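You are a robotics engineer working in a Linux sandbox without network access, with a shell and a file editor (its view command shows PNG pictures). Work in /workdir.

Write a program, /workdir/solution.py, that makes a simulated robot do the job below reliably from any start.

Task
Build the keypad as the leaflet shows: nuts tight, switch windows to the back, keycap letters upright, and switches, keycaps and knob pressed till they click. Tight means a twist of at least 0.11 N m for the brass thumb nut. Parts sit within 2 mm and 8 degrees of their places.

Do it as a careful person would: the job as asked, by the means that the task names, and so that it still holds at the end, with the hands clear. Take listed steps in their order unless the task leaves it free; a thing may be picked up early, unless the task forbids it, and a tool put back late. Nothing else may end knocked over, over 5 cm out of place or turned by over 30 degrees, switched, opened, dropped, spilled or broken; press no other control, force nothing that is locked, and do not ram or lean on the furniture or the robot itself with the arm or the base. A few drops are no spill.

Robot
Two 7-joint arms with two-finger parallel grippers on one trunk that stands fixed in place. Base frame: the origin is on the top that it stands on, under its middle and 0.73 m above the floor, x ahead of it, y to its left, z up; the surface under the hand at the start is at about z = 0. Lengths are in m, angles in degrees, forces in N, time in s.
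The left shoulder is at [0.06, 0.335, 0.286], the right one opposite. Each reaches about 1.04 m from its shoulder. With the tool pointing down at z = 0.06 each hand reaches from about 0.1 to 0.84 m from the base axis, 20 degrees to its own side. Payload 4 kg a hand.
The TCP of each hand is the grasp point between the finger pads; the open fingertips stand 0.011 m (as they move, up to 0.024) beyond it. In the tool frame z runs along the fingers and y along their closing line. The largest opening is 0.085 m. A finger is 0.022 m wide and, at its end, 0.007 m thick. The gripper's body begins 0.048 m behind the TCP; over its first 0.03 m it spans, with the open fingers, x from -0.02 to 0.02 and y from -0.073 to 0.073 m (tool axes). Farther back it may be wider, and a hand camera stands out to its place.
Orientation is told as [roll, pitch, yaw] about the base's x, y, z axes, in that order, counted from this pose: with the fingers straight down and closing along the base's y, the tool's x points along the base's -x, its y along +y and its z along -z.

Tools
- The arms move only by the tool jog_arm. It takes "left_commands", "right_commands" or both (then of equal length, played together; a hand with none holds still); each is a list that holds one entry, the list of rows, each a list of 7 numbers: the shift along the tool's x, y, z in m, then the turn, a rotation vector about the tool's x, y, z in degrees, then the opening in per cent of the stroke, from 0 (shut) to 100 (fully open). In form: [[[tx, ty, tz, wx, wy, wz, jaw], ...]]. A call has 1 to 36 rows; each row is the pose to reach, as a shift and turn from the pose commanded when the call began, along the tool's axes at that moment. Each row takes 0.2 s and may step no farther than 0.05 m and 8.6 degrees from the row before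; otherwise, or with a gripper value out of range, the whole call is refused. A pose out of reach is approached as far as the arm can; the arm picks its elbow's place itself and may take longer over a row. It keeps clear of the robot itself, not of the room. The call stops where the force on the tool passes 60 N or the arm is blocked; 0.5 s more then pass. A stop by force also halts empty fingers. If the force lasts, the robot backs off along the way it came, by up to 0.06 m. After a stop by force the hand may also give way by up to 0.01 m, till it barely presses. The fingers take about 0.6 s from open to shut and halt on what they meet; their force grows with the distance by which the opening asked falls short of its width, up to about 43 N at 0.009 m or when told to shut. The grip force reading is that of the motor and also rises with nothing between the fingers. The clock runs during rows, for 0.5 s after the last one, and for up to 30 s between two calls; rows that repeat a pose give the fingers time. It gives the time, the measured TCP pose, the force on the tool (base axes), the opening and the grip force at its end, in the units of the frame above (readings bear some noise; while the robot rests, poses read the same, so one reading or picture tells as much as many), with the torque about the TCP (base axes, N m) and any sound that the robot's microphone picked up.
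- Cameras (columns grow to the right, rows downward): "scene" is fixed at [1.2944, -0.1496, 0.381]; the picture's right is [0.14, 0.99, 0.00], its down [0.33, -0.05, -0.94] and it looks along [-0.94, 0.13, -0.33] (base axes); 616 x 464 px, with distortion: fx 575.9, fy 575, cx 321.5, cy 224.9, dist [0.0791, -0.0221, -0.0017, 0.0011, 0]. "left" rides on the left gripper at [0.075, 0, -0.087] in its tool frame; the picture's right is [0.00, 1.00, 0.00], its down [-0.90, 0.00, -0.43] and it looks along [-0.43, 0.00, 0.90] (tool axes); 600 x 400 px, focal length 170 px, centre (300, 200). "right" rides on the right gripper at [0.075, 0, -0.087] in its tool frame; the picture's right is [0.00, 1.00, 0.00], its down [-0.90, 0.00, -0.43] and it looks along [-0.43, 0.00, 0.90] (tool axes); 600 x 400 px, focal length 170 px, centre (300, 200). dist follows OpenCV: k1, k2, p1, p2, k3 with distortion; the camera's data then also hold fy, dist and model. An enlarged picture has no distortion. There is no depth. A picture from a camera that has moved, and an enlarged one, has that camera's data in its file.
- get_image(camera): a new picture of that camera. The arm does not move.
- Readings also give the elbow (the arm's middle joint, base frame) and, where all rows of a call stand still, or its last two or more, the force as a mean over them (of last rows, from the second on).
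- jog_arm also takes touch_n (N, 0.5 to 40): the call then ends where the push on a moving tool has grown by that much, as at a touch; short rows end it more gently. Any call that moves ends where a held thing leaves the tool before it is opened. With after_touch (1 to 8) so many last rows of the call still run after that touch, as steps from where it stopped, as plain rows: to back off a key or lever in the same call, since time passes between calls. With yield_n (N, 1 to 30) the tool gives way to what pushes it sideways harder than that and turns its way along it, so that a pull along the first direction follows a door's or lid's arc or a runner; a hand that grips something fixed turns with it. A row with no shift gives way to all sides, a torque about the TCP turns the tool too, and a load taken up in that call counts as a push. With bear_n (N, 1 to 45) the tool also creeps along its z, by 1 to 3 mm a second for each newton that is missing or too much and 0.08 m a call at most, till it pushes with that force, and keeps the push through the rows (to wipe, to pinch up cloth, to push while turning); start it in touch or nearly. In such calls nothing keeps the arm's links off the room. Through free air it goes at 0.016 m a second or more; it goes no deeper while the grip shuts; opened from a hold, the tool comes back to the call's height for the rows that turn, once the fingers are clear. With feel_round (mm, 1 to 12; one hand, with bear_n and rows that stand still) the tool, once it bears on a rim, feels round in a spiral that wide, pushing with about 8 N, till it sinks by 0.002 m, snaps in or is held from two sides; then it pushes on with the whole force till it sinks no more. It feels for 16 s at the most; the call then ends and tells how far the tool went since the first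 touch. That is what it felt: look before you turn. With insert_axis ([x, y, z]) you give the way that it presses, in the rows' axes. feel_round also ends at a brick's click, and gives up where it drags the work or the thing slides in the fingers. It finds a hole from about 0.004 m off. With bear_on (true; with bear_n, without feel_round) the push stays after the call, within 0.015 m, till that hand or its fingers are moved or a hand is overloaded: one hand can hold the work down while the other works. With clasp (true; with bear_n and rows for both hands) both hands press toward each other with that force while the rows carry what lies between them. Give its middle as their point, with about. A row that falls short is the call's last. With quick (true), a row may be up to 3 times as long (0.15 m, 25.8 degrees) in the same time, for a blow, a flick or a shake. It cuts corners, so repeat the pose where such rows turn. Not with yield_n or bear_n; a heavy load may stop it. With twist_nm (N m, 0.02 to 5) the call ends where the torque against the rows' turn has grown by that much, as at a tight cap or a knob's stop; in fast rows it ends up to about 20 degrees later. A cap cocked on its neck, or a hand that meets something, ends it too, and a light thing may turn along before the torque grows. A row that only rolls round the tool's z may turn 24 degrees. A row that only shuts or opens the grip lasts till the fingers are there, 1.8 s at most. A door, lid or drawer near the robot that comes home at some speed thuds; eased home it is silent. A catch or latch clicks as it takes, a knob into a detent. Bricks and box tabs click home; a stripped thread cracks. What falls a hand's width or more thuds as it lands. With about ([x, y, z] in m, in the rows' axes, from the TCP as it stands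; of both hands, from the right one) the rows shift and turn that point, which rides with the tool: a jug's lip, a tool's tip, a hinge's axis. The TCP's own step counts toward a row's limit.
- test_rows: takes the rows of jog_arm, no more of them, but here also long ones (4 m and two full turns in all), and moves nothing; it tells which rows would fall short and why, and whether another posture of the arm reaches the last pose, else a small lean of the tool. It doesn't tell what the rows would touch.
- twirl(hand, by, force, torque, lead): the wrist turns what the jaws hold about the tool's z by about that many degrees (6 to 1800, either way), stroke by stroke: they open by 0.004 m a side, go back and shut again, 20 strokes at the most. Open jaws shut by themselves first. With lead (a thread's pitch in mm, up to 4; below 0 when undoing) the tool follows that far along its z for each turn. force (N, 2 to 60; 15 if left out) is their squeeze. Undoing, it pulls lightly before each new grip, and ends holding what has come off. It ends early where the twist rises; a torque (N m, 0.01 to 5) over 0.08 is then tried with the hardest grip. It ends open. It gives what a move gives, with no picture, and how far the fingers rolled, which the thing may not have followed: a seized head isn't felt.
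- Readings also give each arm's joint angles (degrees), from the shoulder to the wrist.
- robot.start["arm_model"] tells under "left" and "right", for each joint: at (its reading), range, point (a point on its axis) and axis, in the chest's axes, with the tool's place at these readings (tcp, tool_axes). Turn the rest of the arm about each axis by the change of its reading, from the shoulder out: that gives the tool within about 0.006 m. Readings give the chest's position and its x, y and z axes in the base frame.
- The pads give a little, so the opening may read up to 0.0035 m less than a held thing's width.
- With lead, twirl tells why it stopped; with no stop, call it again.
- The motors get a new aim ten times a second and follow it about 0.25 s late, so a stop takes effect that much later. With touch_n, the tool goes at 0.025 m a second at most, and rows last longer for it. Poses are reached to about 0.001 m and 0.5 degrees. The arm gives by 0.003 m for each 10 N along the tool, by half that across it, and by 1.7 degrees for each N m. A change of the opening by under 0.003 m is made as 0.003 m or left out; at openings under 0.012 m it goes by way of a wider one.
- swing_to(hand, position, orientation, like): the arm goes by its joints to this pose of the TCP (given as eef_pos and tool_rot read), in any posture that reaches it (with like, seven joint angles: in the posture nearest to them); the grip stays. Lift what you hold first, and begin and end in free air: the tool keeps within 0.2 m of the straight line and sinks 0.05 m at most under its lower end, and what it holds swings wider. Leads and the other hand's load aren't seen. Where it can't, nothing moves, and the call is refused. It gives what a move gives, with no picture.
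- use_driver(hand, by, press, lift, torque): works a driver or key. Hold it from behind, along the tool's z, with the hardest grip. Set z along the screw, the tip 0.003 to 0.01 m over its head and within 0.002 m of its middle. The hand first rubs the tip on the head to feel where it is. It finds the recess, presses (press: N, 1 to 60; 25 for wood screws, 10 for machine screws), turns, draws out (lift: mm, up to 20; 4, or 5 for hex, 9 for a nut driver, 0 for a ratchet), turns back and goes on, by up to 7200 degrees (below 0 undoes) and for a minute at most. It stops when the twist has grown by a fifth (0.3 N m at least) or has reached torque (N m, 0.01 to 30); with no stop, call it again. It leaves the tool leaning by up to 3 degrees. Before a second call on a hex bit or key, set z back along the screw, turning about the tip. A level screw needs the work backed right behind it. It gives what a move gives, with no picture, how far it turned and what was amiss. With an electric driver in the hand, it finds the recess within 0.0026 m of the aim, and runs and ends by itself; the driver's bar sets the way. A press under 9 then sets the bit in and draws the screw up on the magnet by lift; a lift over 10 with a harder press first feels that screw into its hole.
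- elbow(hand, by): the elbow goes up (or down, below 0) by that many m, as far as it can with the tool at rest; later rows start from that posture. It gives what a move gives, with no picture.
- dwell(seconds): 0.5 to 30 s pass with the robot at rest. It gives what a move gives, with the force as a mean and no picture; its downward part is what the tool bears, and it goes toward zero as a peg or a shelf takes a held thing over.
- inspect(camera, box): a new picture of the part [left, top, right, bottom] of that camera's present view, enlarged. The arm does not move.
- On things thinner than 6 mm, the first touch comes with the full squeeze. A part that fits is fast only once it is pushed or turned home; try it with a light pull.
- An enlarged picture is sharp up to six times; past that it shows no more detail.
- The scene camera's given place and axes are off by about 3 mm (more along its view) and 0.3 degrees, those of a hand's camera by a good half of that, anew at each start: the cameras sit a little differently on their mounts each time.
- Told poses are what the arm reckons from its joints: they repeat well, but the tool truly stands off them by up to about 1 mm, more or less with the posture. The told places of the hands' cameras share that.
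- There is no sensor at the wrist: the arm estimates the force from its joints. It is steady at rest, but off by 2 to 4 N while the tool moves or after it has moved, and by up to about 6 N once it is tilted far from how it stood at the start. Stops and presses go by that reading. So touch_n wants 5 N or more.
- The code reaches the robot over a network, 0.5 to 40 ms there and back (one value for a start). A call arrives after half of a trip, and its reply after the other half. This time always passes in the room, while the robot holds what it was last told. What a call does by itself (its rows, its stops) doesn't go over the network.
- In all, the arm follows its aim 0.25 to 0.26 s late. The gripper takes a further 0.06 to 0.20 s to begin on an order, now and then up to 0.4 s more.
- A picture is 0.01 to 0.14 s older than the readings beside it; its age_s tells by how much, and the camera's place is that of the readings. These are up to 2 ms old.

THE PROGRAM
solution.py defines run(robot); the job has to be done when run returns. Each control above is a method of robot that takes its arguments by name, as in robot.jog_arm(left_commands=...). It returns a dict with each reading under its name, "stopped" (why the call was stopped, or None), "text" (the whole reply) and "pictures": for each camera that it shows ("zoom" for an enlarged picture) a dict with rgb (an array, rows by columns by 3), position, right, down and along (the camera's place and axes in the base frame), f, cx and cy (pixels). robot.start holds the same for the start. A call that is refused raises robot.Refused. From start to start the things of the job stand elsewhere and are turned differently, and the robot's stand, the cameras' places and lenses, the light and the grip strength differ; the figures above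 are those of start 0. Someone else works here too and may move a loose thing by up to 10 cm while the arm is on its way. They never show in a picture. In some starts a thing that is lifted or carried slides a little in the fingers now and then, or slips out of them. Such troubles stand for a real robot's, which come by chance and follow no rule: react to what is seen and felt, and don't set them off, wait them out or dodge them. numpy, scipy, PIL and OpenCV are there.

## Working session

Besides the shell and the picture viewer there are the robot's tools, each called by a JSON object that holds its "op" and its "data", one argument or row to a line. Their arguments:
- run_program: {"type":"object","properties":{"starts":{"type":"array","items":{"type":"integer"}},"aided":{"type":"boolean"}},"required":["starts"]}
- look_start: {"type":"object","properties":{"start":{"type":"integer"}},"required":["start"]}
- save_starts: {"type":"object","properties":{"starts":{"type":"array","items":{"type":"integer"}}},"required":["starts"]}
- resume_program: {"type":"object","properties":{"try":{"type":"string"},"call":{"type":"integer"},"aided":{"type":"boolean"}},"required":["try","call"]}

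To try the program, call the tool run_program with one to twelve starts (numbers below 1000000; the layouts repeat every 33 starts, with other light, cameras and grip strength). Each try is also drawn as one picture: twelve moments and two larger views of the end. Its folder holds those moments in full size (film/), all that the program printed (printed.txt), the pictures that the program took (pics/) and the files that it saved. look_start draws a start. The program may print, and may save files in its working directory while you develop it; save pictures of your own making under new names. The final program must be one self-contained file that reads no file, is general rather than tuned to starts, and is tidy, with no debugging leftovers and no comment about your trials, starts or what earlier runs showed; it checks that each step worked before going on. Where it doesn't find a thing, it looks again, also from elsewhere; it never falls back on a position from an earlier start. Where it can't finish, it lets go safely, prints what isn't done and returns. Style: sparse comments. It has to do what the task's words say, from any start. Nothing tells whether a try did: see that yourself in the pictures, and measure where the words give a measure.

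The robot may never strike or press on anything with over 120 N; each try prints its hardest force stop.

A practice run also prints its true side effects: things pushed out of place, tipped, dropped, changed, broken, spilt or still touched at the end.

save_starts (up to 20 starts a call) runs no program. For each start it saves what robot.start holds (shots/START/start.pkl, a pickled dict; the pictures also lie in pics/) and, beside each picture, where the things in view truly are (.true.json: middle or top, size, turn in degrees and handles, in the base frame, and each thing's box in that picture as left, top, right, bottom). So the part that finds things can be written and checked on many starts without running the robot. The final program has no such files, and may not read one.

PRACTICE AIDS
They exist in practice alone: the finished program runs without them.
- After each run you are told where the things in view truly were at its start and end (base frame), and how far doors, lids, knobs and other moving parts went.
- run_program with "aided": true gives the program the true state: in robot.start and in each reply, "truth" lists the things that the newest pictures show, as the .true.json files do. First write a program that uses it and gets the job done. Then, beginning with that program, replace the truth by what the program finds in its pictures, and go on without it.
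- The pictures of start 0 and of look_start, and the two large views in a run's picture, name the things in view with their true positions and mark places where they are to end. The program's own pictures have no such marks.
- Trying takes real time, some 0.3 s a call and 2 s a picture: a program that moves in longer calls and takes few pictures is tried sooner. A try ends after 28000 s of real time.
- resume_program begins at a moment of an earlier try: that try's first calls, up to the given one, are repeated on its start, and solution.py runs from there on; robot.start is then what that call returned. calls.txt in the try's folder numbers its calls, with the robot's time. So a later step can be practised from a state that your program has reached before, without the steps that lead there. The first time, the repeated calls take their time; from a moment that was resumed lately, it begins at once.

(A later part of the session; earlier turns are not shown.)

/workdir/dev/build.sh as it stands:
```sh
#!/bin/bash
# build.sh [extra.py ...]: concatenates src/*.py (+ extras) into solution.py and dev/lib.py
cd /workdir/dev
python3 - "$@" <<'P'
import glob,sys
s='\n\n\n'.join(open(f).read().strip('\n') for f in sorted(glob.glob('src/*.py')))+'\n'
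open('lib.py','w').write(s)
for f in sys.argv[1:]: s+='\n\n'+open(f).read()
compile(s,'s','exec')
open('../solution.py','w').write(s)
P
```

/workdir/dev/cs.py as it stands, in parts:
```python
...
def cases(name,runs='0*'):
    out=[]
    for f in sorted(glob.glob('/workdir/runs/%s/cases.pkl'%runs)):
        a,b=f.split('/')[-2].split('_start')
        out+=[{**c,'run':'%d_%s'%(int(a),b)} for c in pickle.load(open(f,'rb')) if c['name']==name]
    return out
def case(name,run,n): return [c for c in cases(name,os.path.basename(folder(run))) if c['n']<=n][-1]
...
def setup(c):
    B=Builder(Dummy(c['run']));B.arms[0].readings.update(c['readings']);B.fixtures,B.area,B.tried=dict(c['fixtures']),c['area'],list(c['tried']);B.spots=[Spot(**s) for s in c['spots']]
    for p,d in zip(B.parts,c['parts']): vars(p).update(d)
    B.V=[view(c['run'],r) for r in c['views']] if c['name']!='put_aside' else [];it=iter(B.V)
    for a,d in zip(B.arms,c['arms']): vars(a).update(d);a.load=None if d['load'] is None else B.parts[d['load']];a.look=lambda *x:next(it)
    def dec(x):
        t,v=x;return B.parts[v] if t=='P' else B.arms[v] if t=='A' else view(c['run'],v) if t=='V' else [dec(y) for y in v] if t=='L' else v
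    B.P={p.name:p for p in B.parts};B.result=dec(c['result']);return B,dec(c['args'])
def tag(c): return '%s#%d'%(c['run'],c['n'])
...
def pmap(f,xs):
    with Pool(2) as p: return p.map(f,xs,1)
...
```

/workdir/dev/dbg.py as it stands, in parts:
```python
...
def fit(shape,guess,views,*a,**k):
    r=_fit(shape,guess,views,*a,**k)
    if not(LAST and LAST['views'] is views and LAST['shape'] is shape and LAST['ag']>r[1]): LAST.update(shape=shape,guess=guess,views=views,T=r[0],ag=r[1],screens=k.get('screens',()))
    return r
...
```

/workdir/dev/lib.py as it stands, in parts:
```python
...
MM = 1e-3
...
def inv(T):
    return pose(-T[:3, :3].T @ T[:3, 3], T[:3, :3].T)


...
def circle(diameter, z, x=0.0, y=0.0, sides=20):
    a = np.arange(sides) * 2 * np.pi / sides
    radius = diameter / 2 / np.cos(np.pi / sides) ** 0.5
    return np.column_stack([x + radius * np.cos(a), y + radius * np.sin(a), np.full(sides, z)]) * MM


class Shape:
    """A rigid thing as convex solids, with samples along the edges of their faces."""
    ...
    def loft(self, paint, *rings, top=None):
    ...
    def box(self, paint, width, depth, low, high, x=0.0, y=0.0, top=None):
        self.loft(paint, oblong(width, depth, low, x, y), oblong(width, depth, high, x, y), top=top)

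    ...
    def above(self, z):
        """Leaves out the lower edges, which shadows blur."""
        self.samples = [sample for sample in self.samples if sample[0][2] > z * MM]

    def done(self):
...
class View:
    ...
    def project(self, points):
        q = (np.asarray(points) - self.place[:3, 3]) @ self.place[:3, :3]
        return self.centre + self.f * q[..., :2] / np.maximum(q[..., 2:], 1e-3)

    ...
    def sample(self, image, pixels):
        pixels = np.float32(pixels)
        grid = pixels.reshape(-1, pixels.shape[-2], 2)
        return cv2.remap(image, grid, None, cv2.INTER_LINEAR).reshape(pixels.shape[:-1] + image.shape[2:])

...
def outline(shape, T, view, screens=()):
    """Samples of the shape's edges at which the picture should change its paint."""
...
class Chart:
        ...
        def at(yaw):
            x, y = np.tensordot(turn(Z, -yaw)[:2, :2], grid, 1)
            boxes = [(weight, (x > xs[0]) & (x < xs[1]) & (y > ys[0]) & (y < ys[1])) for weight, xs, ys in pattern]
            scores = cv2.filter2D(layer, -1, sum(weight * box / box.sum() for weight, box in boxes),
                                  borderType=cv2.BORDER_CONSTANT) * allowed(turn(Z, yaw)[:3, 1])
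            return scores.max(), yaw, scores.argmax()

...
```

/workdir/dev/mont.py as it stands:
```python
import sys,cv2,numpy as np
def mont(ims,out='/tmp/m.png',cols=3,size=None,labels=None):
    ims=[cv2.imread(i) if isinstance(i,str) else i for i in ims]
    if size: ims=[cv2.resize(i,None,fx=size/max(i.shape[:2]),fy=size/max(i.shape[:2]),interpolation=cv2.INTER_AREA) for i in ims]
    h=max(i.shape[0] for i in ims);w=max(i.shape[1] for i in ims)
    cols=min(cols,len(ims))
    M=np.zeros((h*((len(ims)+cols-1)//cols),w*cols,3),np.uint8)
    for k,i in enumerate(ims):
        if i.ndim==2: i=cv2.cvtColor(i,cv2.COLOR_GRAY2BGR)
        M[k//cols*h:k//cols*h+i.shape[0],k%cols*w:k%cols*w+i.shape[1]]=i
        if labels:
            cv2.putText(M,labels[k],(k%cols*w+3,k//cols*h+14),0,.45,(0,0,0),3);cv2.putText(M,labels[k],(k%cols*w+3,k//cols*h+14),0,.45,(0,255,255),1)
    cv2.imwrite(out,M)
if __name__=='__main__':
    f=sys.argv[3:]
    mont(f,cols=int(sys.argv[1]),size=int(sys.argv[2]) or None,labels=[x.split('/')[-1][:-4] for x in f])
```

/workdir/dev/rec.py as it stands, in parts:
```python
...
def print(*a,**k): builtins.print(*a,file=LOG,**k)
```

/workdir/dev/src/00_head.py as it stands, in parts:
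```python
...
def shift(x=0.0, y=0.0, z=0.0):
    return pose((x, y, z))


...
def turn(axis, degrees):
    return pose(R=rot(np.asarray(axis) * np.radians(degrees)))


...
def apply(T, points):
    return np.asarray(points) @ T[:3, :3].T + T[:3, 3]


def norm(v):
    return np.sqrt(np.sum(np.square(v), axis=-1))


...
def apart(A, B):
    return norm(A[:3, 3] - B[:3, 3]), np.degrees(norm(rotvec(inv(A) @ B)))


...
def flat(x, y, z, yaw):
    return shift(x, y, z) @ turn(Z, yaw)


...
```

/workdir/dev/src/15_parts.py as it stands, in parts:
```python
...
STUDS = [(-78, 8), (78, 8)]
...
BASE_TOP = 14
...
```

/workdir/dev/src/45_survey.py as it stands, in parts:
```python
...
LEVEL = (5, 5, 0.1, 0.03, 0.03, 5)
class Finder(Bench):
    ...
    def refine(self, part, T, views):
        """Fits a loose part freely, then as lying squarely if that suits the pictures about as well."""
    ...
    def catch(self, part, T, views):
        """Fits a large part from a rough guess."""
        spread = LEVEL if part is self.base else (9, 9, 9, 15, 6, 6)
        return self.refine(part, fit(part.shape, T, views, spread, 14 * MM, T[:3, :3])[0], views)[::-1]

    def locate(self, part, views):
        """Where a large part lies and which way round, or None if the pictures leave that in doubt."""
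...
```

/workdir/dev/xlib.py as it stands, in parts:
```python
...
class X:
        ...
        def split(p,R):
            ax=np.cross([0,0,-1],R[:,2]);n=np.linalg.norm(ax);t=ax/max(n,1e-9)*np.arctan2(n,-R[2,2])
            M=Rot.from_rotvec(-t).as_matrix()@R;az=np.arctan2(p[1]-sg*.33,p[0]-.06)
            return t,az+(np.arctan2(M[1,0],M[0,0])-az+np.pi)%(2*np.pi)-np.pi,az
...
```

```bash
cd /workdir/dev && bash build.sh && cat fake.py | head -80; cat rp.py | head -60; ls ../runs | tail -14; ls ../runs/030_start46
```

```text
"""kinematic fake: planner test on all layouts"""
from rp import *
import lib
from lib import *
from lay import things
from cu import tname
import time
class Fake:
    class Refused(Exception): pass
    def __init__(s,k): s.start=pickle.load(open(f'/workdir/shots/{k}/start.pkl','rb'))
def setq(a,q):
    assert np.isfinite(q).all() and a.leeway(q).min()>0,('unreachable',a.name,q)
    T=a.frames(q)[7];r=a.readings;r[a.name+'_joint angles']=q;r[a.name+'_eef_pos']=T[:3,3];r[a.name+'_tool_rot']=Rotation.from_matrix((T@DOWN)[:3,:3]).as_euler('xyz',degrees=True);a.aim=T
def jog(a,poses,op=None,**o):
    for T in poses: setq(a,a.follow(a.joints,T))
    a.readings[a.name+'_gripper_width']=a.width if a.load else a.asked;return dict(stopped=None,text='',heard='snap')
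def sw(a,q,T=None): a.readings['clock']+=np.abs(q-a.joints).max()/18+1;setq(a,q)
Arm.jog=jog;Arm.swing=sw;Arm.look=lambda *a:None;Arm.tighten=lambda *a:True
class FB(Builder):
    def survey(s):
        for a in s.arms: setq(a,np.array([22.5,18,0,75,0,87,-22.]))
    def find(s,p):
        if p.at is None: p.at=s.last;s.spots=[]
        s.vantage(p.middle,.19 if p.small else .24);p.known=True
    def let_go(s,a,T,pl): s.last=T;Builder.let_go(s,a,T,pl)
    def forget(s,p): p.known=False
    def study(s,sp): s.spots.remove(sp)
    def review(s,*a): pass
    def check_hold(s,a,*x): a.readings[a.name+'_gripper_width']=a.width
    def sight_keypad(s,*a): pass
    def height(s,*a): return 0
    def put_aside(s,a,*x):
        p=a.load;g=inv(a.hold);Builder.put_aside(s,a,*x);t=angle(s.last[:3,2],Z);s.msg.append('%s p%.0f>t%.0f'%(p.name[:9],angle(g[:3,2],-Z),t))
        if t<35: p.at=flat(*s.last[:2,3],0,heading(s.last))
def make(k):
    B=FB(Fake(k));B.msg=[];T=things(k);B.arms[0].readings['clock']=0
    for t in T:
        P=flat(*t['centre'][:2],0,t['yaw'])
        if t['name']=='keypad leaflet':
            wall=turn(Z,90*round(t['yaw']/90));wall=wall@shift(y=max(wall[:3,1]@P[:3,3]+WALL,B.arms[0].shoulder[1]+.09))
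            B.fixtures.update(leaflet=placed(P,LEAFLET,3*MM),wall=placed(wall,bulk(3000,(0,500),(0,2000))))
        if t['name']=='black parts block': B.fixtures['block']=placed(P,BLOCK)
        if t['name']=='board rest': B.fixtures['rest']=placed(P,REST)
    rng=np.random.default_rng(k)
    for p in B.parts:
        t=[t for t in T if t['name']==tname(p)]
        if t:
            t=t[0];T.remove(t);tilt=t['tilt']*p.small
            p.at=flat(*t['centre'][:2],max(t['foot_top_z'][0],0)+.016*(t['tilt']>1 and not p.small),t['yaw'])@p.lying(tilt,0)
    for p in B.parts:
        if p.at is None: p.at=flat(*list(B.sites(p))[4][0][:3,3],rng.uniform(0,360))
    return B
def one(k):
    B=make(k);lib.print=lambda m:'built' in str(m) or B.msg.append(str(m)[:50]);t0=time.time()
    try: B.survey();B.build();B.finish()
    except AssertionError as e:
        import traceback;B.msg.append(str(e)+str([f.name for f in traceback.extract_tb(e.__traceback__)][2:-2]))
    return '%d cpu%.0f sw%.0f %s %s'%(k,time.time()-t0,B.arms[0].readings['clock'],[p.name for p in B.parts if not p.done][:1],list(dict.fromkeys(B.msg)))
if __name__=='__main__':
    from multiprocessing import Pool
    for r in Pool(2).imap(one,[int(a) for a in sys.argv[1:]] or range(33)): print(r,flush=True)
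import pickle,glob,cv2,numpy as np,os,sys
np.set_printoptions(precision=2,suppress=True,linewidth=200)
def folder(n):
    n=str(n)
    if '_' in n: a,b=n.split('_');return '/workdir/runs/%03d_start%s'%(int(a),b)
    return glob.glob('/workdir/runs/%03d_*'%int(n))[0]
class End(BaseException): pass
class Replay:
    class Refused(Exception): pass
    def __init__(s,n,strict=True):
        s.d=folder(n);s.start,s.log,*pre=pickle.load(open(s.d+'/rec.pkl','rb'));s.n=0;s.strict=strict
        files=sorted((f for f in glob.glob(s.d+'/pics/*.png') if not os.path.basename(f).startswith('000_')),key=lambda f:int(os.path.basename(f).split('_')[0]))
        if pre and pre[0]: files=[f for i,f in Replay(pre[0][0]).files.items() if i<pre[0][1]]+files
        idx=[i for i,(n,k,r) in enumerate(s.log) if not isinstance(r,str) and r['pictures']]
        s.files=dict(zip(idx,files))
        if len(idx)!=len(files): print('pictures',len(idx),'files',len(files))
    def reply(s,i):
        r=s.log[i][2]
        return {**r,'pictures':{c:{**p,'rgb':cv2.imread(s.files[i])[...,::-1].copy()} for c,p in r['pictures'].items()}}
    def __getattr__(s,name):
        def g(**k):
            if s.n>=len(s.log): raise End('end of log')
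            n,k0,r=s.log[s.n]
            if n!=name: raise End(f'diverged at {s.n+1}: {name} vs {n}')
            s.n+=1
            if isinstance(r,str): raise s.Refused(r)
            return s.reply(s.n-1)
        return g
def calls(n,a=1,b=9999):
    R=Replay(n)
    for i,(name,k,r) in enumerate(R.log,1):
        if not a<=i<=b: continue
        if name=="inspect": print(i,os.path.basename(R.files.get(i-1,"pic")),k["camera"][0],end=" | ");continue
        h=k.get('hand') or ('left' if 'left_commands' in k else 'right')
        if isinstance(r,str): print('\n',i,name,'REFUSED',r,{a:np.round(b,3) if a!='hand' else b for a,b in k.items()});continue
        extra=[l[:200] for l in r['text'].split('\n') if not l.startswith(('left_','right_','chest','clock','left joints allow','right joints allow'))]
        arg=np.round(r[h+'_joint angles']) if name=='swing_to' else np.round(np.array(k[h+'_commands'][0][-1])*[1e3,1e3,1e3,1,1,1,.85],1)[[0,1,2,5,6]].tolist() if name=='jog_arm' else ''
        print(i,name[:5],h[0],r['clock'],arg,*[f'{a}={b}' for a,b in k.items() if np.ndim(b)==0 and a!='hand'],'->',np.array(r[h+'_eef_pos'])*1e3,'F',r[h+'_contact_force'],'T',r[h+'_ft_torque'][2],'w%.1f'%(r[h+'_gripper_width']*1e3),*[e[:90] for e in extra])
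if __name__=='__main__': calls(sys.argv[1],*map(int,sys.argv[2:]))
029_start30
029_start31
030_start36
030_start37
030_start38
030_start39
030_start41
030_start42
030_start43
030_start46
030_start50
030_start56
030_start57
030_start62
calls.txt
cases.pkl
film
film.png
jpg
log.txt
o133.jpg
o137.jpg
o142.jpg
o148.jpg
o155.jpg
o159.jpg
o165.jpg
o165h.jpg
o169.jpg
o174.jpg
o180.jpg
o188.jpg
o193.jpg
o199.jpg
o206.jpg
o210.jpg
o216.jpg
o216h.jpg
o218.jpg
o220.jpg
o224.jpg
o228.jpg
o231.jpg
o233.jpg
o239.jpg
o239h.jpg
o246.jpg
o246h.jpg
o251.jpg
o255.jpg
o259.jpg
o263.jpg
o267.jpg
o271.jpg
o275.jpg
o279.jpg
o284.jpg
o288.jpg
o288h.jpg
o292.jpg
o295.jpg
o299.jpg
o303.jpg
o305.jpg
o311.jpg
o311h.jpg
o321.jpg
o321h.jpg
o326.jpg
o330.jpg
o334.jpg
o338.jpg
o342.jpg
o346.jpg
o350.jpg
o354.jpg
o359.jpg
o363.jpg
o363h.jpg
o369.jpg
o372.jpg
o376.jpg
o379.jpg
o381.jpg
o390.jpg
o393.jpg
o397.jpg
o399.jpg
o404.jpg
o407.jpg
o411.jpg
o414.jpg
o416.jpg
o424.jpg
o427.jpg
o431.jpg
o439.jpg
o447.jpg
o451.jpg
o455.jpg
o458.jpg
o460.jpg
o468.jpg
o470.jpg
o473.jpg
o477.jpg
o480.jpg
o482.jpg
o491.jpg
o493.jpg
o497.jpg
o501.jpg
o504.jpg
o506.jpg
o515.jpg
o518.jpg
o522.jpg
o525.jpg
o527.jpg
o53.jpg
o537.jpg
o541.jpg
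o544.jpg
o546.jpg
o558.jpg
o561.jpg
o565.jpg
o568.jpg
o57.jpg
o573.jpg
o576.jpg
o580.jpg
o585.jpg
o590.jpg
o594.jpg
o597.jpg
o604.jpg
o608.jpg
o612.jpg
o615.jpg
o62.jpg
o621.jpg
o624.jpg
o628.jpg
o631.jpg
o633.jpg
o642.jpg
o646.jpg
o649.jpg
o651.jpg
o660.jpg
o664.jpg
o670.jpg
o673.jpg
o677.jpg
o68.jpg
o680.jpg
o682.jpg
o690.jpg
o695.jpg
o699.jpg
o702.jpg
o704.jpg
o77.jpg
o81.jpg
o88.jpg
o94.jpg
pics
printed.txt
rec.pkl
solution.py
```

```bash
cd /workdir/dev && cat > /tmp/t1.py <<'E'
from cs import *
import time
def f(c):
    B,a=setup(c);t=time.time()
    part,views=a
    T=B.locate(*a);o=B.result
    return '%s %s old %s new %s d %s %.0fs'%(tag(c),part.name,o is not None,T is not None,None if T is None or o is None else np.round(np.array(apart(T,o))*[1000,1],1),time.time()-t)
for l in pmap(f,cases('locate')): print(l)
E
OMP_NUM_THREADS=1 python3 - < /tmp/t1.py
```

```text
30_36#53 base old True new False d None 0s
30_36#75 base old True new True d [0. 0.] 0s
30_36#79 board old True new True d [0. 0.] 1s
30_36#111 plate old True new True d [0. 0.] 1s
30_37#52 base old True new True d [0.1 0. ] 0s
30_37#74 base old True new True d [0.1 0. ] 0s
30_37#79 board old True new True d [0. 0.] 1s
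30_37#113 plate old True new True d [0. 0.] 1s
30_41#52 base old True new True d [0.2 0.1] 0s
30_41#74 base old True new True d [0. 0.] 0s
30_41#78 board old True new True d [0. 0.] 1s
30_41#113 plate old True new True d [0. 0.] 1s
30_41#137 plate old True new True d [0. 0.] 1s
30_42#53 base old True new True d [0.2 0. ] 0s
30_42#75 base old True new True d [0. 0.] 0s
30_42#79 board old True new True d [0. 0.] 1s
30_42#95 board old True new True d [0. 0.] 1s
30_42#130 plate old True new True d [0. 0.] 1s
30_42#309 plate old False new False d None 1s
30_42#350 plate old True new True d [0. 0.] 0s
30_43#53 base old True new True d [0. 0.] 0s
30_43#76 base old True new True d [0.1 0. ] 0s
30_43#80 board old True new True d [0. 0.] 1s
30_43#116 plate old True new True d [0. 0.] 1s
30_46#53 base old True new False d None 0s
30_46#57 board old True new True d [0. 0.] 1s
30_46#88 base old False new False d None 0s
30_46#94 base old False new False d None 0s
30_46#133 base old True new True d [0.2 0.1] 0s
30_46#137 board old True new True d [0. 0.] 1s
30_46#169 plate old True new True d [0. 0.] 1s
30_46#188 plate old True new True d [0. 0.] 0s
30_50#53 base old True new True d [0.1 0.1] 0s
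30_50#57 board old True new True d [0. 0.] 1s
30_50#77 board old True new True d [0. 0.] 1s
30_50#111 plate old True new True d [0. 0.] 1s
30_50#125 plate old True new True d [0. 0.] 1s
30_62#52 base old True new True d [0. 0.] 0s
30_62#57 board old True new True d [0. 0.] 0s
30_62#89 plate old True new True d [0. 0.] 1s
```

```bash
cd /workdir/dev && cat cu.py | head -30; cat > /tmp/t1.py <<'E'
from cs import *
import time
def f(c):
    B,a=setup(c);t=time.time()
    part,views=a
    if part is not B.base: return
    out=[]
    for T0 in (part.at,part.at@turn(Z,180)):
        r=[B.catch(part,T0@shift(x,y),views) for x in (0,-.01,.01) for y in (0,-.006,.006)]
        ag,T=max(r,key=first)
        r2=[B.catch(part,T@shift(x,0),views) for x in (0,-.005,.005)]
        ag,T=max(r2,key=first)
        out.append((round(ag,2),round(fit(part.shape,T,views,LEVEL,MM)[1],2),np.round((inv(part.at)@T)[:2,3]/MM,1),np.round([x[0] for x in r],2)))
    return tag(c),out
for l in pmap(f,cases('locate')):
    if l: print(l[0]);[print('   ',*x) for x in l[1]]
E
OMP_NUM_THREADS=1 python3 - < /tmp/t1.py
```

```text
from rp import *
from lib import *
from mont import mont
NAMES={'base':'keypad base','board':'keypad circuit board','plate':'switch plate','nut':'brass thumb nut','knob':'volume knob'}
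def tname(p): return NAMES.get(p.kind) or p.name.replace('switch','key switch')
def closeups():
    if os.path.exists('/tmp/cu.pkl'): return pickle.load(open('/tmp/cu.pkl','rb'))
    D=[]
    for k in [1,5,12,13,16,20,25,26,28,29]:
        R=Replay(f'23_{k}');tags,fx,ats=pickle.load(open(R.d+'/tags.pkl','rb'))
        for i,name,pt,mount,white,tool,op in tags:
            r=R.reply(i);t=sorted(r['truth'],key=lambda t:norm(pt[:2]-t['centre'][:2]))
            t=t[0] if t and norm(pt[:2]-t[0]['centre'][:2])<.02 else None
            D.append(dict(k=k,name=name,pt=pt,args=(r['pictures']['zoom'],mount,white,tool,op),t=t,fx=fx,ats=ats))
    pickle.dump(D,open('/tmp/cu.pkl','wb'));return D
def crop(v,pt,size=120,mm=17,draw=()):
    c=v.project(pt);h=mm*MM*v.f/((pt-v.place[:3,3])@v.place[:3,2]);s=size/2/h
    M=np.array([[s,0,size/2-c[0]*s],[0,s,size/2-c[1]*s]])
    im=np.uint8(np.clip(cv2.warpAffine(v.rgb,M,(size,size))*1.4,0,255))[...,::-1].copy()
    for shape,T in draw:
        for p in (v.project(apply(T,shape.at[outline(shape,T,v)[0]]))-c)*s+size/2: cv2.circle(im,tuple(np.int32(p*16)),8,(255,255,0),-1,shift=4)
    return im
30_36#53
    0.66 0.84 [0.8 5.7] [0.66 0.56 0.65 0.59 0.49 0.59 0.63 0.48 0.62]
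    0.68 0.91 [0.9 5.6] [0.68 0.68 0.79 0.57 0.58 0.51 0.67 0.67 0.45]
30_36#75
    0.96 0.92 [ 0.4 -0.6] [0.96 0.56 0.58 0.66 0.55 0.6  0.61 0.6  0.56]
    0.67 0.67 [ 0.2 -0.7] [0.67 0.6  0.55 0.63 0.46 0.42 0.61 0.59 0.53]
30_37#52
    0.85 0.88 [-0.4 -0.7] [0.85 0.54 0.85 0.71 0.62 0.85 0.71 0.52 0.7 ]
    0.97 0.98 [-0.2 -0.7] [0.97 0.97 0.67 0.7  0.7  0.51 0.72 0.76 0.62]
30_37#74
    0.94 0.71 [0.1 0. ] [0.94 0.94 0.62 0.5  0.73 0.61 0.64 0.79 0.68]
    0.5 0.39 [-6.7  3.7] [0.49 0.66 0.57 0.47 0.68 0.54 0.5  0.56 0.73]
30_41#52
    0.72 0.67 [ 0.1 -0.4] [0.72 0.72 0.57 0.68 0.69 0.6  0.63 0.63 0.6 ]
    0.94 0.93 [ 0.2 -0.3] [0.94 0.61 0.94 0.67 0.57 0.67 0.71 0.55 0.71]
30_41#74
    0.94 0.95 [0.8 0.4] [0.94 0.94 0.63 0.58 0.46 0.58 0.73 0.49 0.72]
    0.72 0.76 [0.8 0.5] [0.73 0.48 0.58 0.61 0.61 0.57 0.62 0.62 0.49]
30_42#53
    0.99 0.99 [0.8 0.5] [0.99 0.68 0.99 0.82 0.62 0.83 0.77 0.67 0.79]
    0.8 0.62 [9.7 0.6] [0.79 0.79 0.65 0.8  0.8  0.6  0.8  0.74 0.58]
30_42#75
    0.93 0.83 [-0.8  0. ] [0.93 0.61 0.93 0.72 0.64 0.72 0.74 0.62 0.66]
    0.8 0.69 [-0.6  0.1] [0.81 0.81 0.68 0.77 0.77 0.61 0.64 0.73 0.69]
30_43#53
    0.99 0.93 [-0.5 -1.3] [0.99 0.64 0.64 0.99 0.36 0.42 0.64 0.65 0.63]
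    0.7 0.63 [-0.1  5.1] [0.69 0.7  0.62 0.7  0.58 0.64 0.62 0.54 0.47]
30_43#76
    0.95 0.93 [-0.  -0.1] [0.94 0.57 0.62 0.7  0.55 0.52 0.72 0.68 0.51]
    0.73 0.72 [0.3 0. ] [0.74 0.63 0.52 0.68 0.42 0.56 0.62 0.47 0.62]
30_46#53
    0.57 0.4 [-1.  -0.2] [0.68 0.69 0.86 0.63 0.63 0.76 0.66 0.64 0.8 ]
    0.95 0.93 [-0.5  3.9] [0.64 0.96 0.63 0.64 0.81 0.65 0.6  0.76 0.66]
30_46#88
    0.66 0.76 [ 0.1 -0.4] [0.65 0.65 0.65 0.58 0.59 0.49 0.64 0.64 0.52]
    0.96 0.95 [0.1 6.4] [0.67 0.95 0.68 0.62 0.52 0.62 0.61 0.48 0.62]
30_46#94
    0.66 0.65 [-7.4 -1.9] [0.64 0.58 0.57 0.62 0.62 0.66 0.61 0.61 0.63]
    0.68 0.83 [-0.6 -1.5] [0.61 0.6  0.57 0.62 0.61 0.63 0.67 0.5  0.67]
30_46#133
    0.75 0.81 [0.2 4.7] [0.75 0.59 0.75 0.72 0.53 0.71 0.66 0.59 0.55]
    0.87 0.96 [0.1 4.6] [0.87 0.87 0.62 0.6  0.72 0.52 0.72 0.72 0.52]
30_50#53
    0.71 0.64 [8.  0.2] [0.69 0.69 0.42 0.67 0.65 0.67 0.71 0.71 0.71]
    0.92 0.89 [7.8 0.1] [0.78 0.78 0.78 0.94 0.93 0.94 0.67 0.72 0.38]
30_62#52
    0.72 0.75 [ 1.2 -0.3] [0.72 0.54 0.72 0.69 0.45 0.69 0.66 0.48 0.66]
    0.87 0.96 [ 1.3 -0.3] [0.87 0.87 0.53 0.7  0.7  0.47 0.73 0.68 0.58]
```

```bash
cd /workdir/dev && cat > /tmp/t1.py <<'E'
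from cs import *
ims=[]
for run,n in (('30_36',53),('30_46',94),('30_43',53)):
    c=case('locate',run,n);B,(part,views)=setup(c)
    for v in views:
        im=np.uint8(np.clip((v.rgb/200)**.6*255,0,255))[...,::-1].copy()
        for p in v.project(apply(part.at,part.shape.at[outline(part.shape,part.at,v)[0]])): cv2.circle(im,tuple(np.int32(p)),1,(255,255,0),-1)
        ims.append(cv2.resize(im,(700,466)))
print(v.size)
cv2.imwrite('/tmp/m.png',np.vstack([np.hstack(ims[i:i+2]) for i in (0,2,4)]))
E
OMP_NUM_THREADS=1 python3 - < /tmp/t1.py
```

```text
[600 400]
```

View /tmp/m.png

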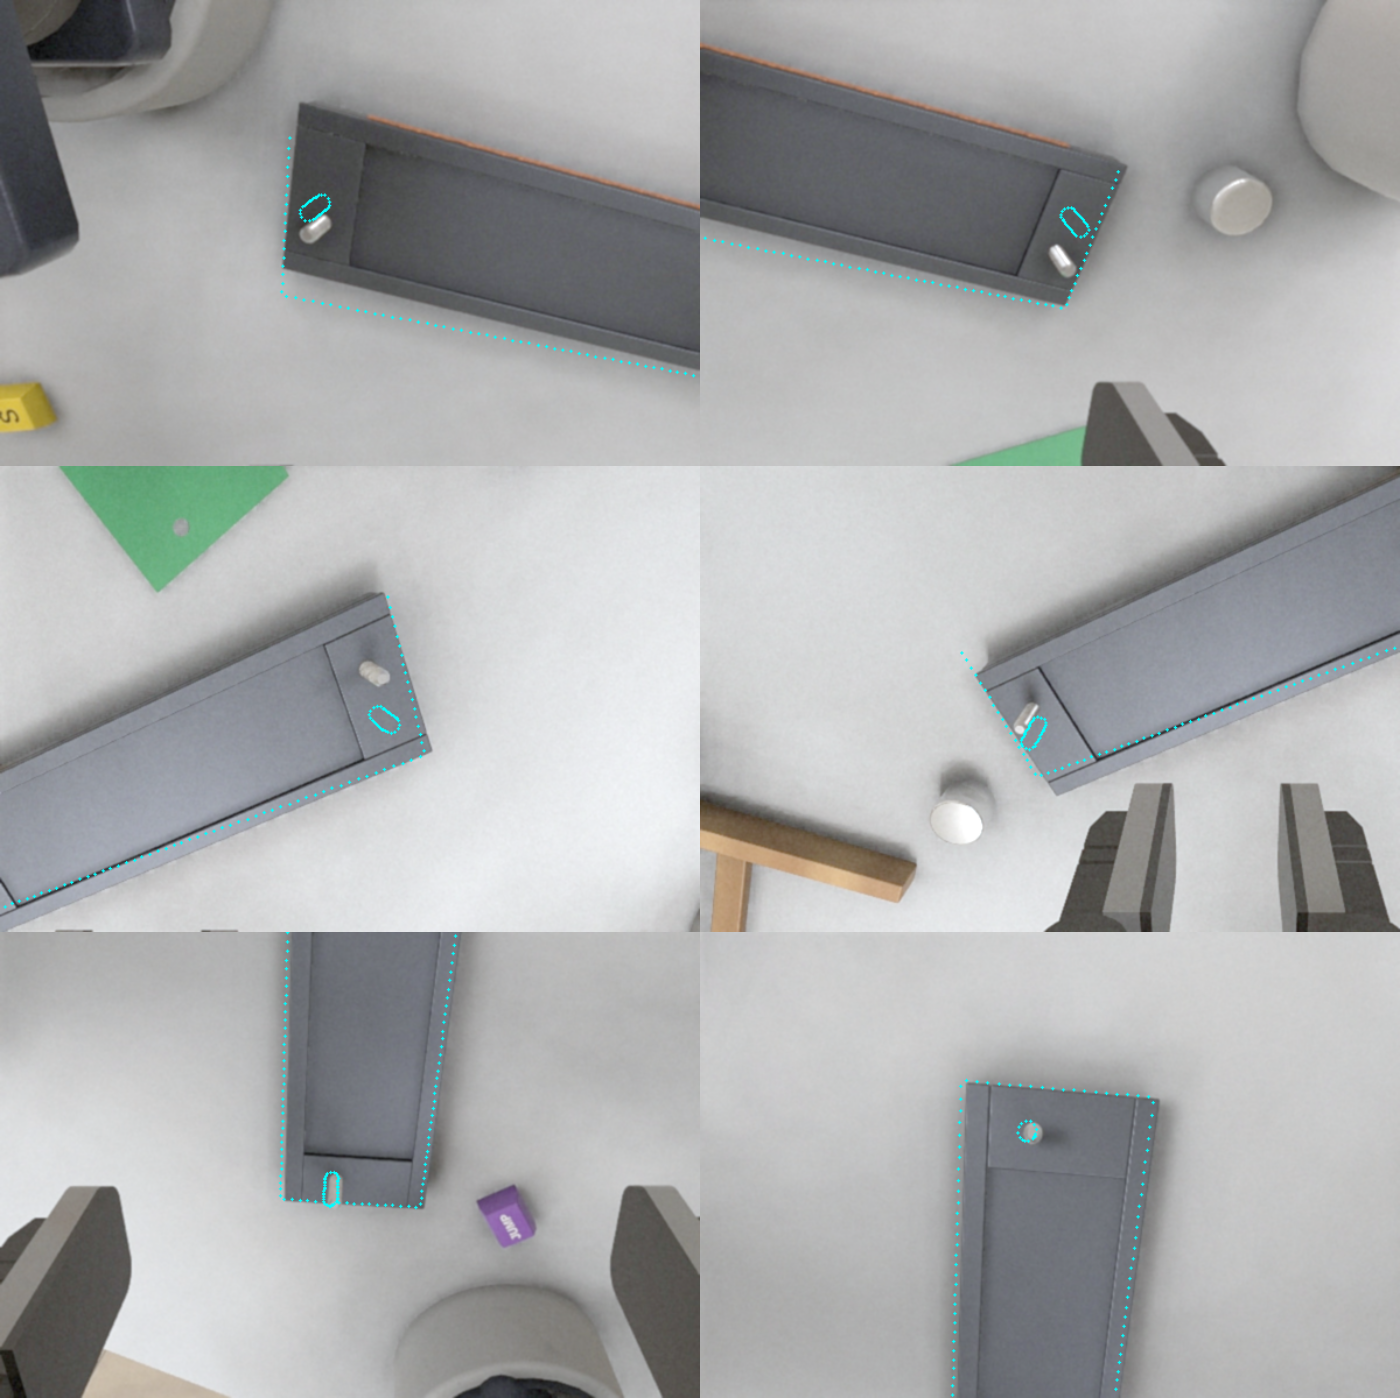

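```bash
cd /workdir/dev && cat > /tmp/t1.py <<'E'
from cs import *
import time
def full():
    shape = Shape(3.1)
    shape.box("dark", 179.4, 55.6, 0, BASE_TOP)
    return shape.done()
FULL=full()
def locA(B,part,views):
    found=[]
    for T in (part.at, part.at @ turn(Z, 180)):
        best=0,T
        for step in (0.01,0.005):
            T=best[1]
            best=max(best,*(B.refine(part,fit(FULL,T@shift(x),views,LEVEL,14*MM)[0],views)[::-1] for x in (0,-step,step)),key=first)
        found.append(best)
    return sorted(found,key=first)
def locB(B,part,views,coarse=True):
    found=[]
    for T in (part.at, part.at @ turn(Z, 180)):
        best=max((B.catch(part,T@shift(x),views) if coarse else B.refine(part,fit(FULL,T@shift(x),views,LEVEL,14*MM)[0],views)[::-1] for x in (0,-.01,.01)),key=first)
        for _ in range(2):
            T=best[1]
            moves=[shift(s*x*MM,s*y*MM)@turn(Z,s*a) for s in (1,-1) for x,y,a in ((5,0,0),(0,6,0),(0,3,2),(0,3,-2))]
            best=max(best,*(B.refine(part,T@m,views)[::-1] for m in moves),key=first)
        found.append(best)
    return sorted(found,key=first)
def locC(B,p,v): return locB(B,p,v,False)
def f(c):
    B,a=setup(c);t=time.time()
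    part,views=a
    if part is not B.base: return
    T0=max((B.catch(part,T@shift(x,y)@turn(Z,a),views) for T in (part.at,part.at@turn(Z,180)) for x in (0,-.008,.008) for y in (0,-.006,.006) for a in (0,3,-3)),key=first)
    rng=np.random.default_rng(1);out=[]
    P=[T0[1]@flat(*rng.uniform(-.012,.012,2),0,rng.uniform(-4,4)) for _ in range(8)]
    for loc in (locA,locB,locC):
        r=[];t=time.time()
        for part.at in P:
            (s,_),(b,T)=loc(B,part,views);d=apart(T,T0[1]);r.append((d[0]<.001 and d[1]<1,b,b-s))
        r=np.array(r);out.append('%d/8 min %.2f gap %.2f %.1fs'%(r[:,0].sum(),r[:,1].min(),r[:,2].min(),(time.time()-t)/8))
    return tag(c),round(T0[0],2),out
for l in pmap(f,cases('locate')):
    if l: print(l)
E
OMP_NUM_THREADS=1 python3 - < /tmp/t1.py
```

```text
('30_36#53', np.float64(0.79), ['5/8 min 0.68 gap 0.00 0.4s', '0/8 min 0.70 gap 0.00 0.7s', '0/8 min 0.69 gap 0.00 0.7s'])
('30_36#75', np.float64(0.96), ['4/8 min 0.59 gap 0.00 0.3s', '7/8 min 0.72 gap 0.10 0.7s', '7/8 min 0.68 gap 0.00 0.6s'])
('30_37#52', np.float64(0.97), ['7/8 min 0.77 gap 0.06 0.3s', '8/8 min 0.97 gap 0.11 0.7s', '8/8 min 0.97 gap 0.11 0.6s'])
('30_37#74', np.float64(0.94), ['1/8 min 0.62 gap 0.02 0.3s', '7/8 min 0.82 gap 0.03 0.7s', '6/8 min 0.78 gap 0.01 0.7s'])
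('30_41#52', np.float64(0.94), ['5/8 min 0.57 gap 0.03 0.3s', '7/8 min 0.48 gap 0.01 0.7s', '8/8 min 0.94 gap 0.22 0.6s'])
('30_41#74', np.float64(0.94), ['7/8 min 0.55 gap 0.01 0.3s', '6/8 min 0.74 gap 0.13 0.6s', '8/8 min 0.94 gap 0.20 0.6s'])
('30_42#53', np.float64(0.99), ['5/8 min 0.63 gap 0.02 0.4s', '6/8 min 0.85 gap 0.06 0.7s', '7/8 min 0.79 gap 0.01 0.7s'])
('30_42#75', np.float64(0.93), ['3/8 min 0.64 gap 0.03 0.3s', '6/8 min 0.80 gap 0.06 0.6s', '8/8 min 0.93 gap 0.12 0.6s'])
('30_43#53', np.float64(0.99), ['4/8 min 0.70 gap 0.05 0.3s', '7/8 min 0.70 gap 0.02 0.6s', '8/8 min 0.99 gap 0.29 0.6s'])
('30_43#76', np.float64(0.94), ['5/8 min 0.56 gap 0.00 0.3s', '6/8 min 0.75 gap 0.12 0.7s', '8/8 min 0.95 gap 0.22 0.6s'])
('30_46#53', np.float64(0.96), ['5/8 min 0.68 gap 0.04 0.4s', '5/8 min 0.88 gap 0.06 0.7s', '8/8 min 0.95 gap 0.07 0.7s'])
('30_46#88', np.float64(0.95), ['5/8 min 0.68 gap 0.02 0.4s', '8/8 min 0.95 gap 0.16 0.7s', '8/8 min 0.95 gap 0.16 0.7s'])
('30_46#94', np.float64(0.97), ['4/8 min 0.67 gap 0.03 0.4s', '8/8 min 0.97 gap 0.10 0.7s', '8/8 min 0.97 gap 0.10 0.7s'])
('30_46#133', np.float64(0.87), ['8/8 min 0.87 gap 0.12 0.4s', '8/8 min 0.76 gap 0.08 0.7s', '8/8 min 0.87 gap 0.12 0.7s'])
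('30_50#53', np.float64(0.94), ['7/8 min 0.62 gap 0.03 0.3s', '8/8 min 0.92 gap 0.20 0.7s', '8/8 min 0.92 gap 0.20 0.7s'])
('30_62#52', np.float64(0.87), ['5/8 min 0.55 gap 0.01 0.4s', '7/8 min 0.73 gap 0.04 0.7s', '8/8 min 0.87 gap 0.14 0.7s'])
```

```bash
cd /workdir/dev && cat > /tmp/t1.py <<'E'
from cs import *
import time
def full(low):
    shape = Shape(3.1)
    shape.box("dark", 179.4, 55.6, 0, BASE_TOP)
    if not low: shape.above(BASE_TOP - 1)
    shape.step = 1.3 * MM
    for stud in STUDS:
        shape.loft("light", *[circle(d, z, *stud, 12) for d, z in ((5, BASE_TOP), (5, 29.3), (2.6, 31))])
    return shape.done()
FULL=full(1);TOP=full(0)
def mk(S,two,rounds=2):
  def ref(part,T,views):
    if two:
        T=fit(part.detail,T,views,LEVEL)[0]
        return fit(S,T,views,[.01]*6,0)[::-1]
    return fit(S,T,views,LEVEL)[::-1]
  def loc(B,part,views):
    found=[]
    for T in (part.at, part.at @ turn(Z, 180)):
        best=max((ref(part,fit(FULL,T@shift(x),views,LEVEL,14*MM)[0],views) for x in (0,-.01,.01)),key=first)
        for _ in range(rounds):
            T=best[1]
            moves=[shift(s*x*MM,s*y*MM)@turn(Z,s*a) for s in (1,-1) for x,y,a in ((5,0,0),(0,6,0),(0,3,2),(0,3,-2))]
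            best=max(best,*(ref(part,T@m,views) for m in moves),key=first)
        found.append(best)
    return sorted(found,key=first)
  return loc
def f(c):
    B,a=setup(c);t=time.time()
    part,views=a
    if part is not B.base: return
    T0=mk(FULL,1,4)(B,part,views)[1]
    rng=np.random.default_rng(1);out=[]
    P=[T0[1]@flat(*rng.uniform(-.012,.012,2),0,rng.uniform(-4,4)) for _ in range(8)]
    for loc in (mk(FULL,0),mk(FULL,1),mk(TOP,1)):
        r=[];t=time.time()
        for part.at in P:
            (s,_),(b,T)=loc(B,part,views);d=apart(T,T0[1]);r.append((d[0]<.0015 and d[1]<1,b,b-s))
        r=np.array(r);ok=r[:,0]>0;out.append('%d/8 min %.2f gap %.2f bad %.2f'%(ok.sum(),r[ok,1].min(initial=1),r[ok,2].min(initial=1),r[~ok,1].max(initial=0)))
    return tag(c),round(float(T0[0]),2),out
for l in pmap(f,cases('locate')):
    if l: print(l)
E
OMP_NUM_THREADS=1 python3 - < /tmp/t1.py
```

```text
('30_36#53', 0.78, ['8/8 min 0.74 gap 0.15 bad 0.00', '7/8 min 0.78 gap 0.14 bad 0.42', '7/8 min 0.89 gap 0.24 bad 0.62'])
('30_36#75', 0.91, ['8/8 min 0.91 gap 0.33 bad 0.00', '7/8 min 0.92 gap 0.35 bad 0.57', '7/8 min 0.92 gap 0.35 bad 0.57'])
('30_37#52', 0.97, ['7/8 min 0.97 gap 0.30 bad 0.65', '7/8 min 0.97 gap 0.30 bad 0.63', '7/8 min 0.97 gap 0.30 bad 0.63'])
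('30_37#74', 0.69, ['8/8 min 0.70 gap 0.19 bad 0.00', '8/8 min 0.69 gap 0.18 bad 0.00', '8/8 min 0.69 gap 0.18 bad 0.00'])
('30_41#52', 0.72, ['7/8 min 0.85 gap 0.25 bad 0.47', '6/8 min 0.72 gap 0.13 bad 0.58', '6/8 min 0.92 gap 0.34 bad 0.58'])
('30_41#74', 0.94, ['8/8 min 0.94 gap 0.28 bad 0.00', '8/8 min 0.94 gap 0.29 bad 0.00', '8/8 min 0.94 gap 0.29 bad 0.00'])
('30_42#53', 0.7, ['7/8 min 0.69 gap 0.14 bad 0.47', '7/8 min 0.70 gap 0.15 bad 0.46', '7/8 min 0.99 gap 0.35 bad 0.52'])
('30_42#75', 0.77, ['5/8 min 0.79 gap 0.27 bad 0.52', '5/8 min 0.77 gap 0.25 bad 0.52', '5/8 min 0.77 gap 0.25 bad 0.52'])
('30_43#53', 0.92, ['8/8 min 0.92 gap 0.34 bad 0.00', '8/8 min 0.92 gap 0.34 bad 0.00', '8/8 min 0.92 gap 0.34 bad 0.00'])
('30_43#76', 0.93, ['7/8 min 0.72 gap 0.09 bad 0.68', '6/8 min 0.93 gap 0.30 bad 0.67', '6/8 min 0.93 gap 0.30 bad 0.67'])
('30_46#53', 0.59, ['0/8 min 1.00 gap 1.00 bad 0.66', '0/8 min 1.00 gap 1.00 bad 0.64', '0/8 min 1.00 gap 1.00 bad 0.88'])
('30_46#88', 0.57, ['0/8 min 1.00 gap 1.00 bad 0.65', '0/8 min 1.00 gap 1.00 bad 0.62', '0/8 min 1.00 gap 1.00 bad 0.85'])
('30_46#94', 0.55, ['0/8 min 1.00 gap 1.00 bad 0.82', '0/8 min 1.00 gap 1.00 bad 0.81', '0/8 min 1.00 gap 1.00 bad 0.92'])
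('30_46#133', 0.84, ['7/8 min 0.87 gap 0.23 bad 0.64', '7/8 min 0.84 gap 0.21 bad 0.63', '7/8 min 0.94 gap 0.29 bad 0.66'])
('30_50#53', 0.83, ['7/8 min 0.86 gap 0.23 bad 0.62', '8/8 min 0.83 gap 0.29 bad 0.00', '8/8 min 0.84 gap 0.34 bad 0.00'])
('30_62#52', 0.74, ['6/8 min 0.96 gap 0.19 bad 0.76', '6/8 min 0.75 gap 0.22 bad 0.52', '6/8 min 0.96 gap 0.31 bad 0.65'])
```

```bash
cd /workdir/dev && cat > /tmp/t1.py <<'E'
from cs import *
import time
SL=np.array([flat(x, y, 0, yaw) for x, y in itertools.product(np.arange(-15, 16, 1.5) * MM, repeat=2) for yaw in range(-6, 7)])
def scan(shape,T,views):
    poses,score=T@SL,0
    for view in views:
        index,normal,_=outline(shape,T,view)
        if len(index):
            pixels=view.project(shape.at[index]@poses[:,:3,:3].swapaxes(1,2)+poses[:,None,:3,3])
            image=np.where(view.free[...,None],np.log(view.rgb+8),np.nan)
            step=view.sample(image,pixels+2.5*normal)-view.sample(image,pixels-2.5*normal)
            score=score+np.nansum(np.tanh(norm(step)),1)
    return np.max(score),poses[np.argmax(score)]
def loc(B,part,views):
    T=part.at if part is B.base else B.catch(part,part.at,views)[1]
    found=[]
    for T in (T,T@turn(Z,180)):
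        s,T=scan(part.shape,T,views);found.append((*B.refine(part,T,views)[::-1],s))
    return found
def f(c):
    B,a=setup(c);t=time.time()
    part,views=a
    T0=max(loc(B,part,views),key=lambda x:x[2])
    rng=np.random.default_rng(1);out=[]
    P=[T0[1]@flat(*rng.uniform(-.012,.012,2),0,rng.uniform(-4,4)) for _ in range(8)]
    r=[];t=time.time()
    for part.at in P:
        (s,_,s2),(b,T,s1)=sorted(loc(B,part,views),key=lambda x:x[2]);d=apart(T,T0[1]);r.append((d[0]<.0015 and d[1]<1.5,b,b-s,s1/s2))
    t=time.time()-t
    old=0
    for part.at in P:
        T=B.locate(part,views);old+=T is not None and apart(T,T0[1])[0]<.0015 and apart(T,T0[1])[1]<1.5
    r=np.array(r);ok=r[:,0]>0
    return '%s %s %.2f d%s %d/8 min %.2f gap %.2f ratio %.2f bad %.2f %.1fs old %d'%(tag(c),part.name,T0[0],B.result is not None and np.round(np.array(apart(T0[1],B.result))*[1e3,1],1),ok.sum(),r[ok,1].min(initial=1),r[ok,2].min(initial=1),r[ok,3].min(initial=9),r[~ok,1].max(initial=0),t/8,old)
for l in sorted(pmap(f,cases('locate')),key=lambda l:l.split()[1]): print(l)
E
OMP_NUM_THREADS=1 python3 - < /tmp/t1.py
```

```text
30_36#53 base 0.67 d[0.1 0.1] 8/8 min 0.67 gap -0.06 ratio 1.59 bad 0.00 0.2s old 2
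30_36#75 base 0.96 d[0. 0.] 8/8 min 0.96 gap 0.28 ratio 1.45 bad 0.00 0.2s old 4
30_37#52 base 0.97 d[0.1 0. ] 8/8 min 0.97 gap 0.11 ratio 1.36 bad 0.00 0.2s old 6
30_37#74 base 0.94 d[0.1 0. ] 8/8 min 0.94 gap 0.15 ratio 1.26 bad 0.00 0.2s old 4
30_41#52 base 0.94 d[0.2 0.1] 8/8 min 0.94 gap 0.21 ratio 1.30 bad 0.00 0.2s old 4
30_41#74 base 0.94 d[0. 0.] 8/8 min 0.94 gap 0.20 ratio 1.27 bad 0.00 0.2s old 7
30_42#53 base 1.00 d[0.2 0. ] 8/8 min 1.00 gap 0.21 ratio 1.28 bad 0.00 0.2s old 4
30_42#75 base 0.92 d[0. 0.] 8/8 min 0.93 gap 0.12 ratio 1.47 bad 0.00 0.2s old 4
30_43#53 base 0.99 d[0. 0.] 8/8 min 0.99 gap 0.30 ratio 1.45 bad 0.00 0.2s old 3
30_43#76 base 0.94 d[0.1 0. ] 8/8 min 0.94 gap 0.21 ratio 1.33 bad 0.00 0.2s old 5
30_46#53 base 0.95 d[  6.7 180. ] 8/8 min 0.96 gap 0.26 ratio 1.12 bad 0.00 0.2s old 5
30_46#88 base 0.68 dFalse 5/8 min 0.64 gap 0.01 ratio 1.03 bad 0.95 0.2s old 1
30_46#94 base 0.68 dFalse 8/8 min 0.65 gap 0.01 ratio 1.02 bad 0.00 0.2s old 0
30_46#133 base 0.87 d[0.2 0.1] 8/8 min 0.87 gap 0.11 ratio 1.48 bad 0.00 0.2s old 7
30_50#53 base 0.92 d[0.1 0.1] 8/8 min 0.91 gap 0.21 ratio 1.40 bad 0.00 0.2s old 7
30_62#52 base 0.87 d[0.1 0. ] 8/8 min 0.87 gap 0.15 ratio 1.46 bad 0.00 0.2s old 5
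30_36#79 board 0.42 d[ 5.9 21.6] 1/8 min 0.41 gap 0.01 ratio 1.14 bad 0.97 0.4s old 0
30_37#79 board 0.97 d[0. 0.] 8/8 min 0.97 gap 0.19 ratio 1.35 bad 0.00 0.4s old 8
30_41#78 board 0.96 d[0. 0.] 8/8 min 0.96 gap 0.31 ratio 1.22 bad 0.00 0.4s old 8
30_42#79 board 0.97 d[0. 0.] 7/8 min 0.97 gap 0.35 ratio 1.33 bad 0.70 0.5s old 8
30_42#95 board 0.98 d[0. 0.] 7/8 min 0.98 gap 0.31 ratio 1.24 bad 0.68 0.4s old 8
30_43#80 board 0.94 d[0. 0.] 8/8 min 0.94 gap 0.31 ratio 1.24 bad 0.00 0.4s old 8
30_46#57 board 0.95 d[0. 0.] 8/8 min 0.93 gap 0.27 ratio 1.20 bad 0.00 0.4s old 8
30_46#137 board 0.95 d[0. 0.] 8/8 min 0.95 gap 0.18 ratio 1.28 bad 0.00 0.4s old 8
30_50#57 board 0.69 d[10.2  3.6] 0/8 min 1.00 gap 1.00 ratio 9.00 bad 0.94 0.4s old 0
30_50#77 board 0.90 d[0. 0.] 7/8 min 0.88 gap 0.26 ratio 1.19 bad 0.61 0.3s old 8
30_62#57 board 0.98 d[0. 0.] 8/8 min 0.98 gap 0.29 ratio 1.57 bad 0.00 0.3s old 8
30_36#111 plate 1.00 d[0. 0.] 8/8 min 1.00 gap 0.38 ratio 1.40 bad 0.00 0.6s old 8
30_37#113 plate 1.00 d[0. 0.] 8/8 min 1.00 gap 0.36 ratio 1.42 bad 0.00 0.6s old 8
30_41#113 plate 1.00 d[0. 0.] 8/8 min 1.00 gap 0.34 ratio 1.32 bad 0.00 0.8s old 8
30_41#137 plate 1.00 d[0. 0.] 8/8 min 1.00 gap 0.38 ratio 1.54 bad 0.00 0.7s old 8
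30_42#130 plate 1.00 d[0. 0.] 8/8 min 1.00 gap 0.36 ratio 1.30 bad 0.00 0.5s old 8
30_42#309 plate 0.16 dFalse 0/8 min 1.00 gap 1.00 ratio 9.00 bad 0.94 0.6s old 0
30_42#350 plate 0.93 d[0. 0.] 8/8 min 0.93 gap 0.30 ratio 1.29 bad 0.00 0.4s old 7
30_43#116 plate 1.00 d[0. 0.] 8/8 min 1.00 gap 0.35 ratio 1.42 bad 0.00 0.7s old 8
30_46#169 plate 1.00 d[0. 0.] 8/8 min 1.00 gap 0.37 ratio 1.17 bad 0.00 0.6s old 8
30_46#188 plate 1.00 d[0. 0.] 7/8 min 1.00 gap 0.31 ratio 1.30 bad 0.81 0.4s old 7
30_50#111 plate 0.99 d[0. 0.] 8/8 min 0.99 gap 0.35 ratio 1.43 bad 0.00 0.5s old 8
30_50#125 plate 1.00 d[0. 0.] 8/8 min 1.00 gap 0.36 ratio 1.22 bad 0.00 0.5s old 8
30_62#89 plate 0.98 d[0. 0.] 8/8 min 0.98 gap 0.35 ratio 1.43 bad 0.00 0.6s old 8
```

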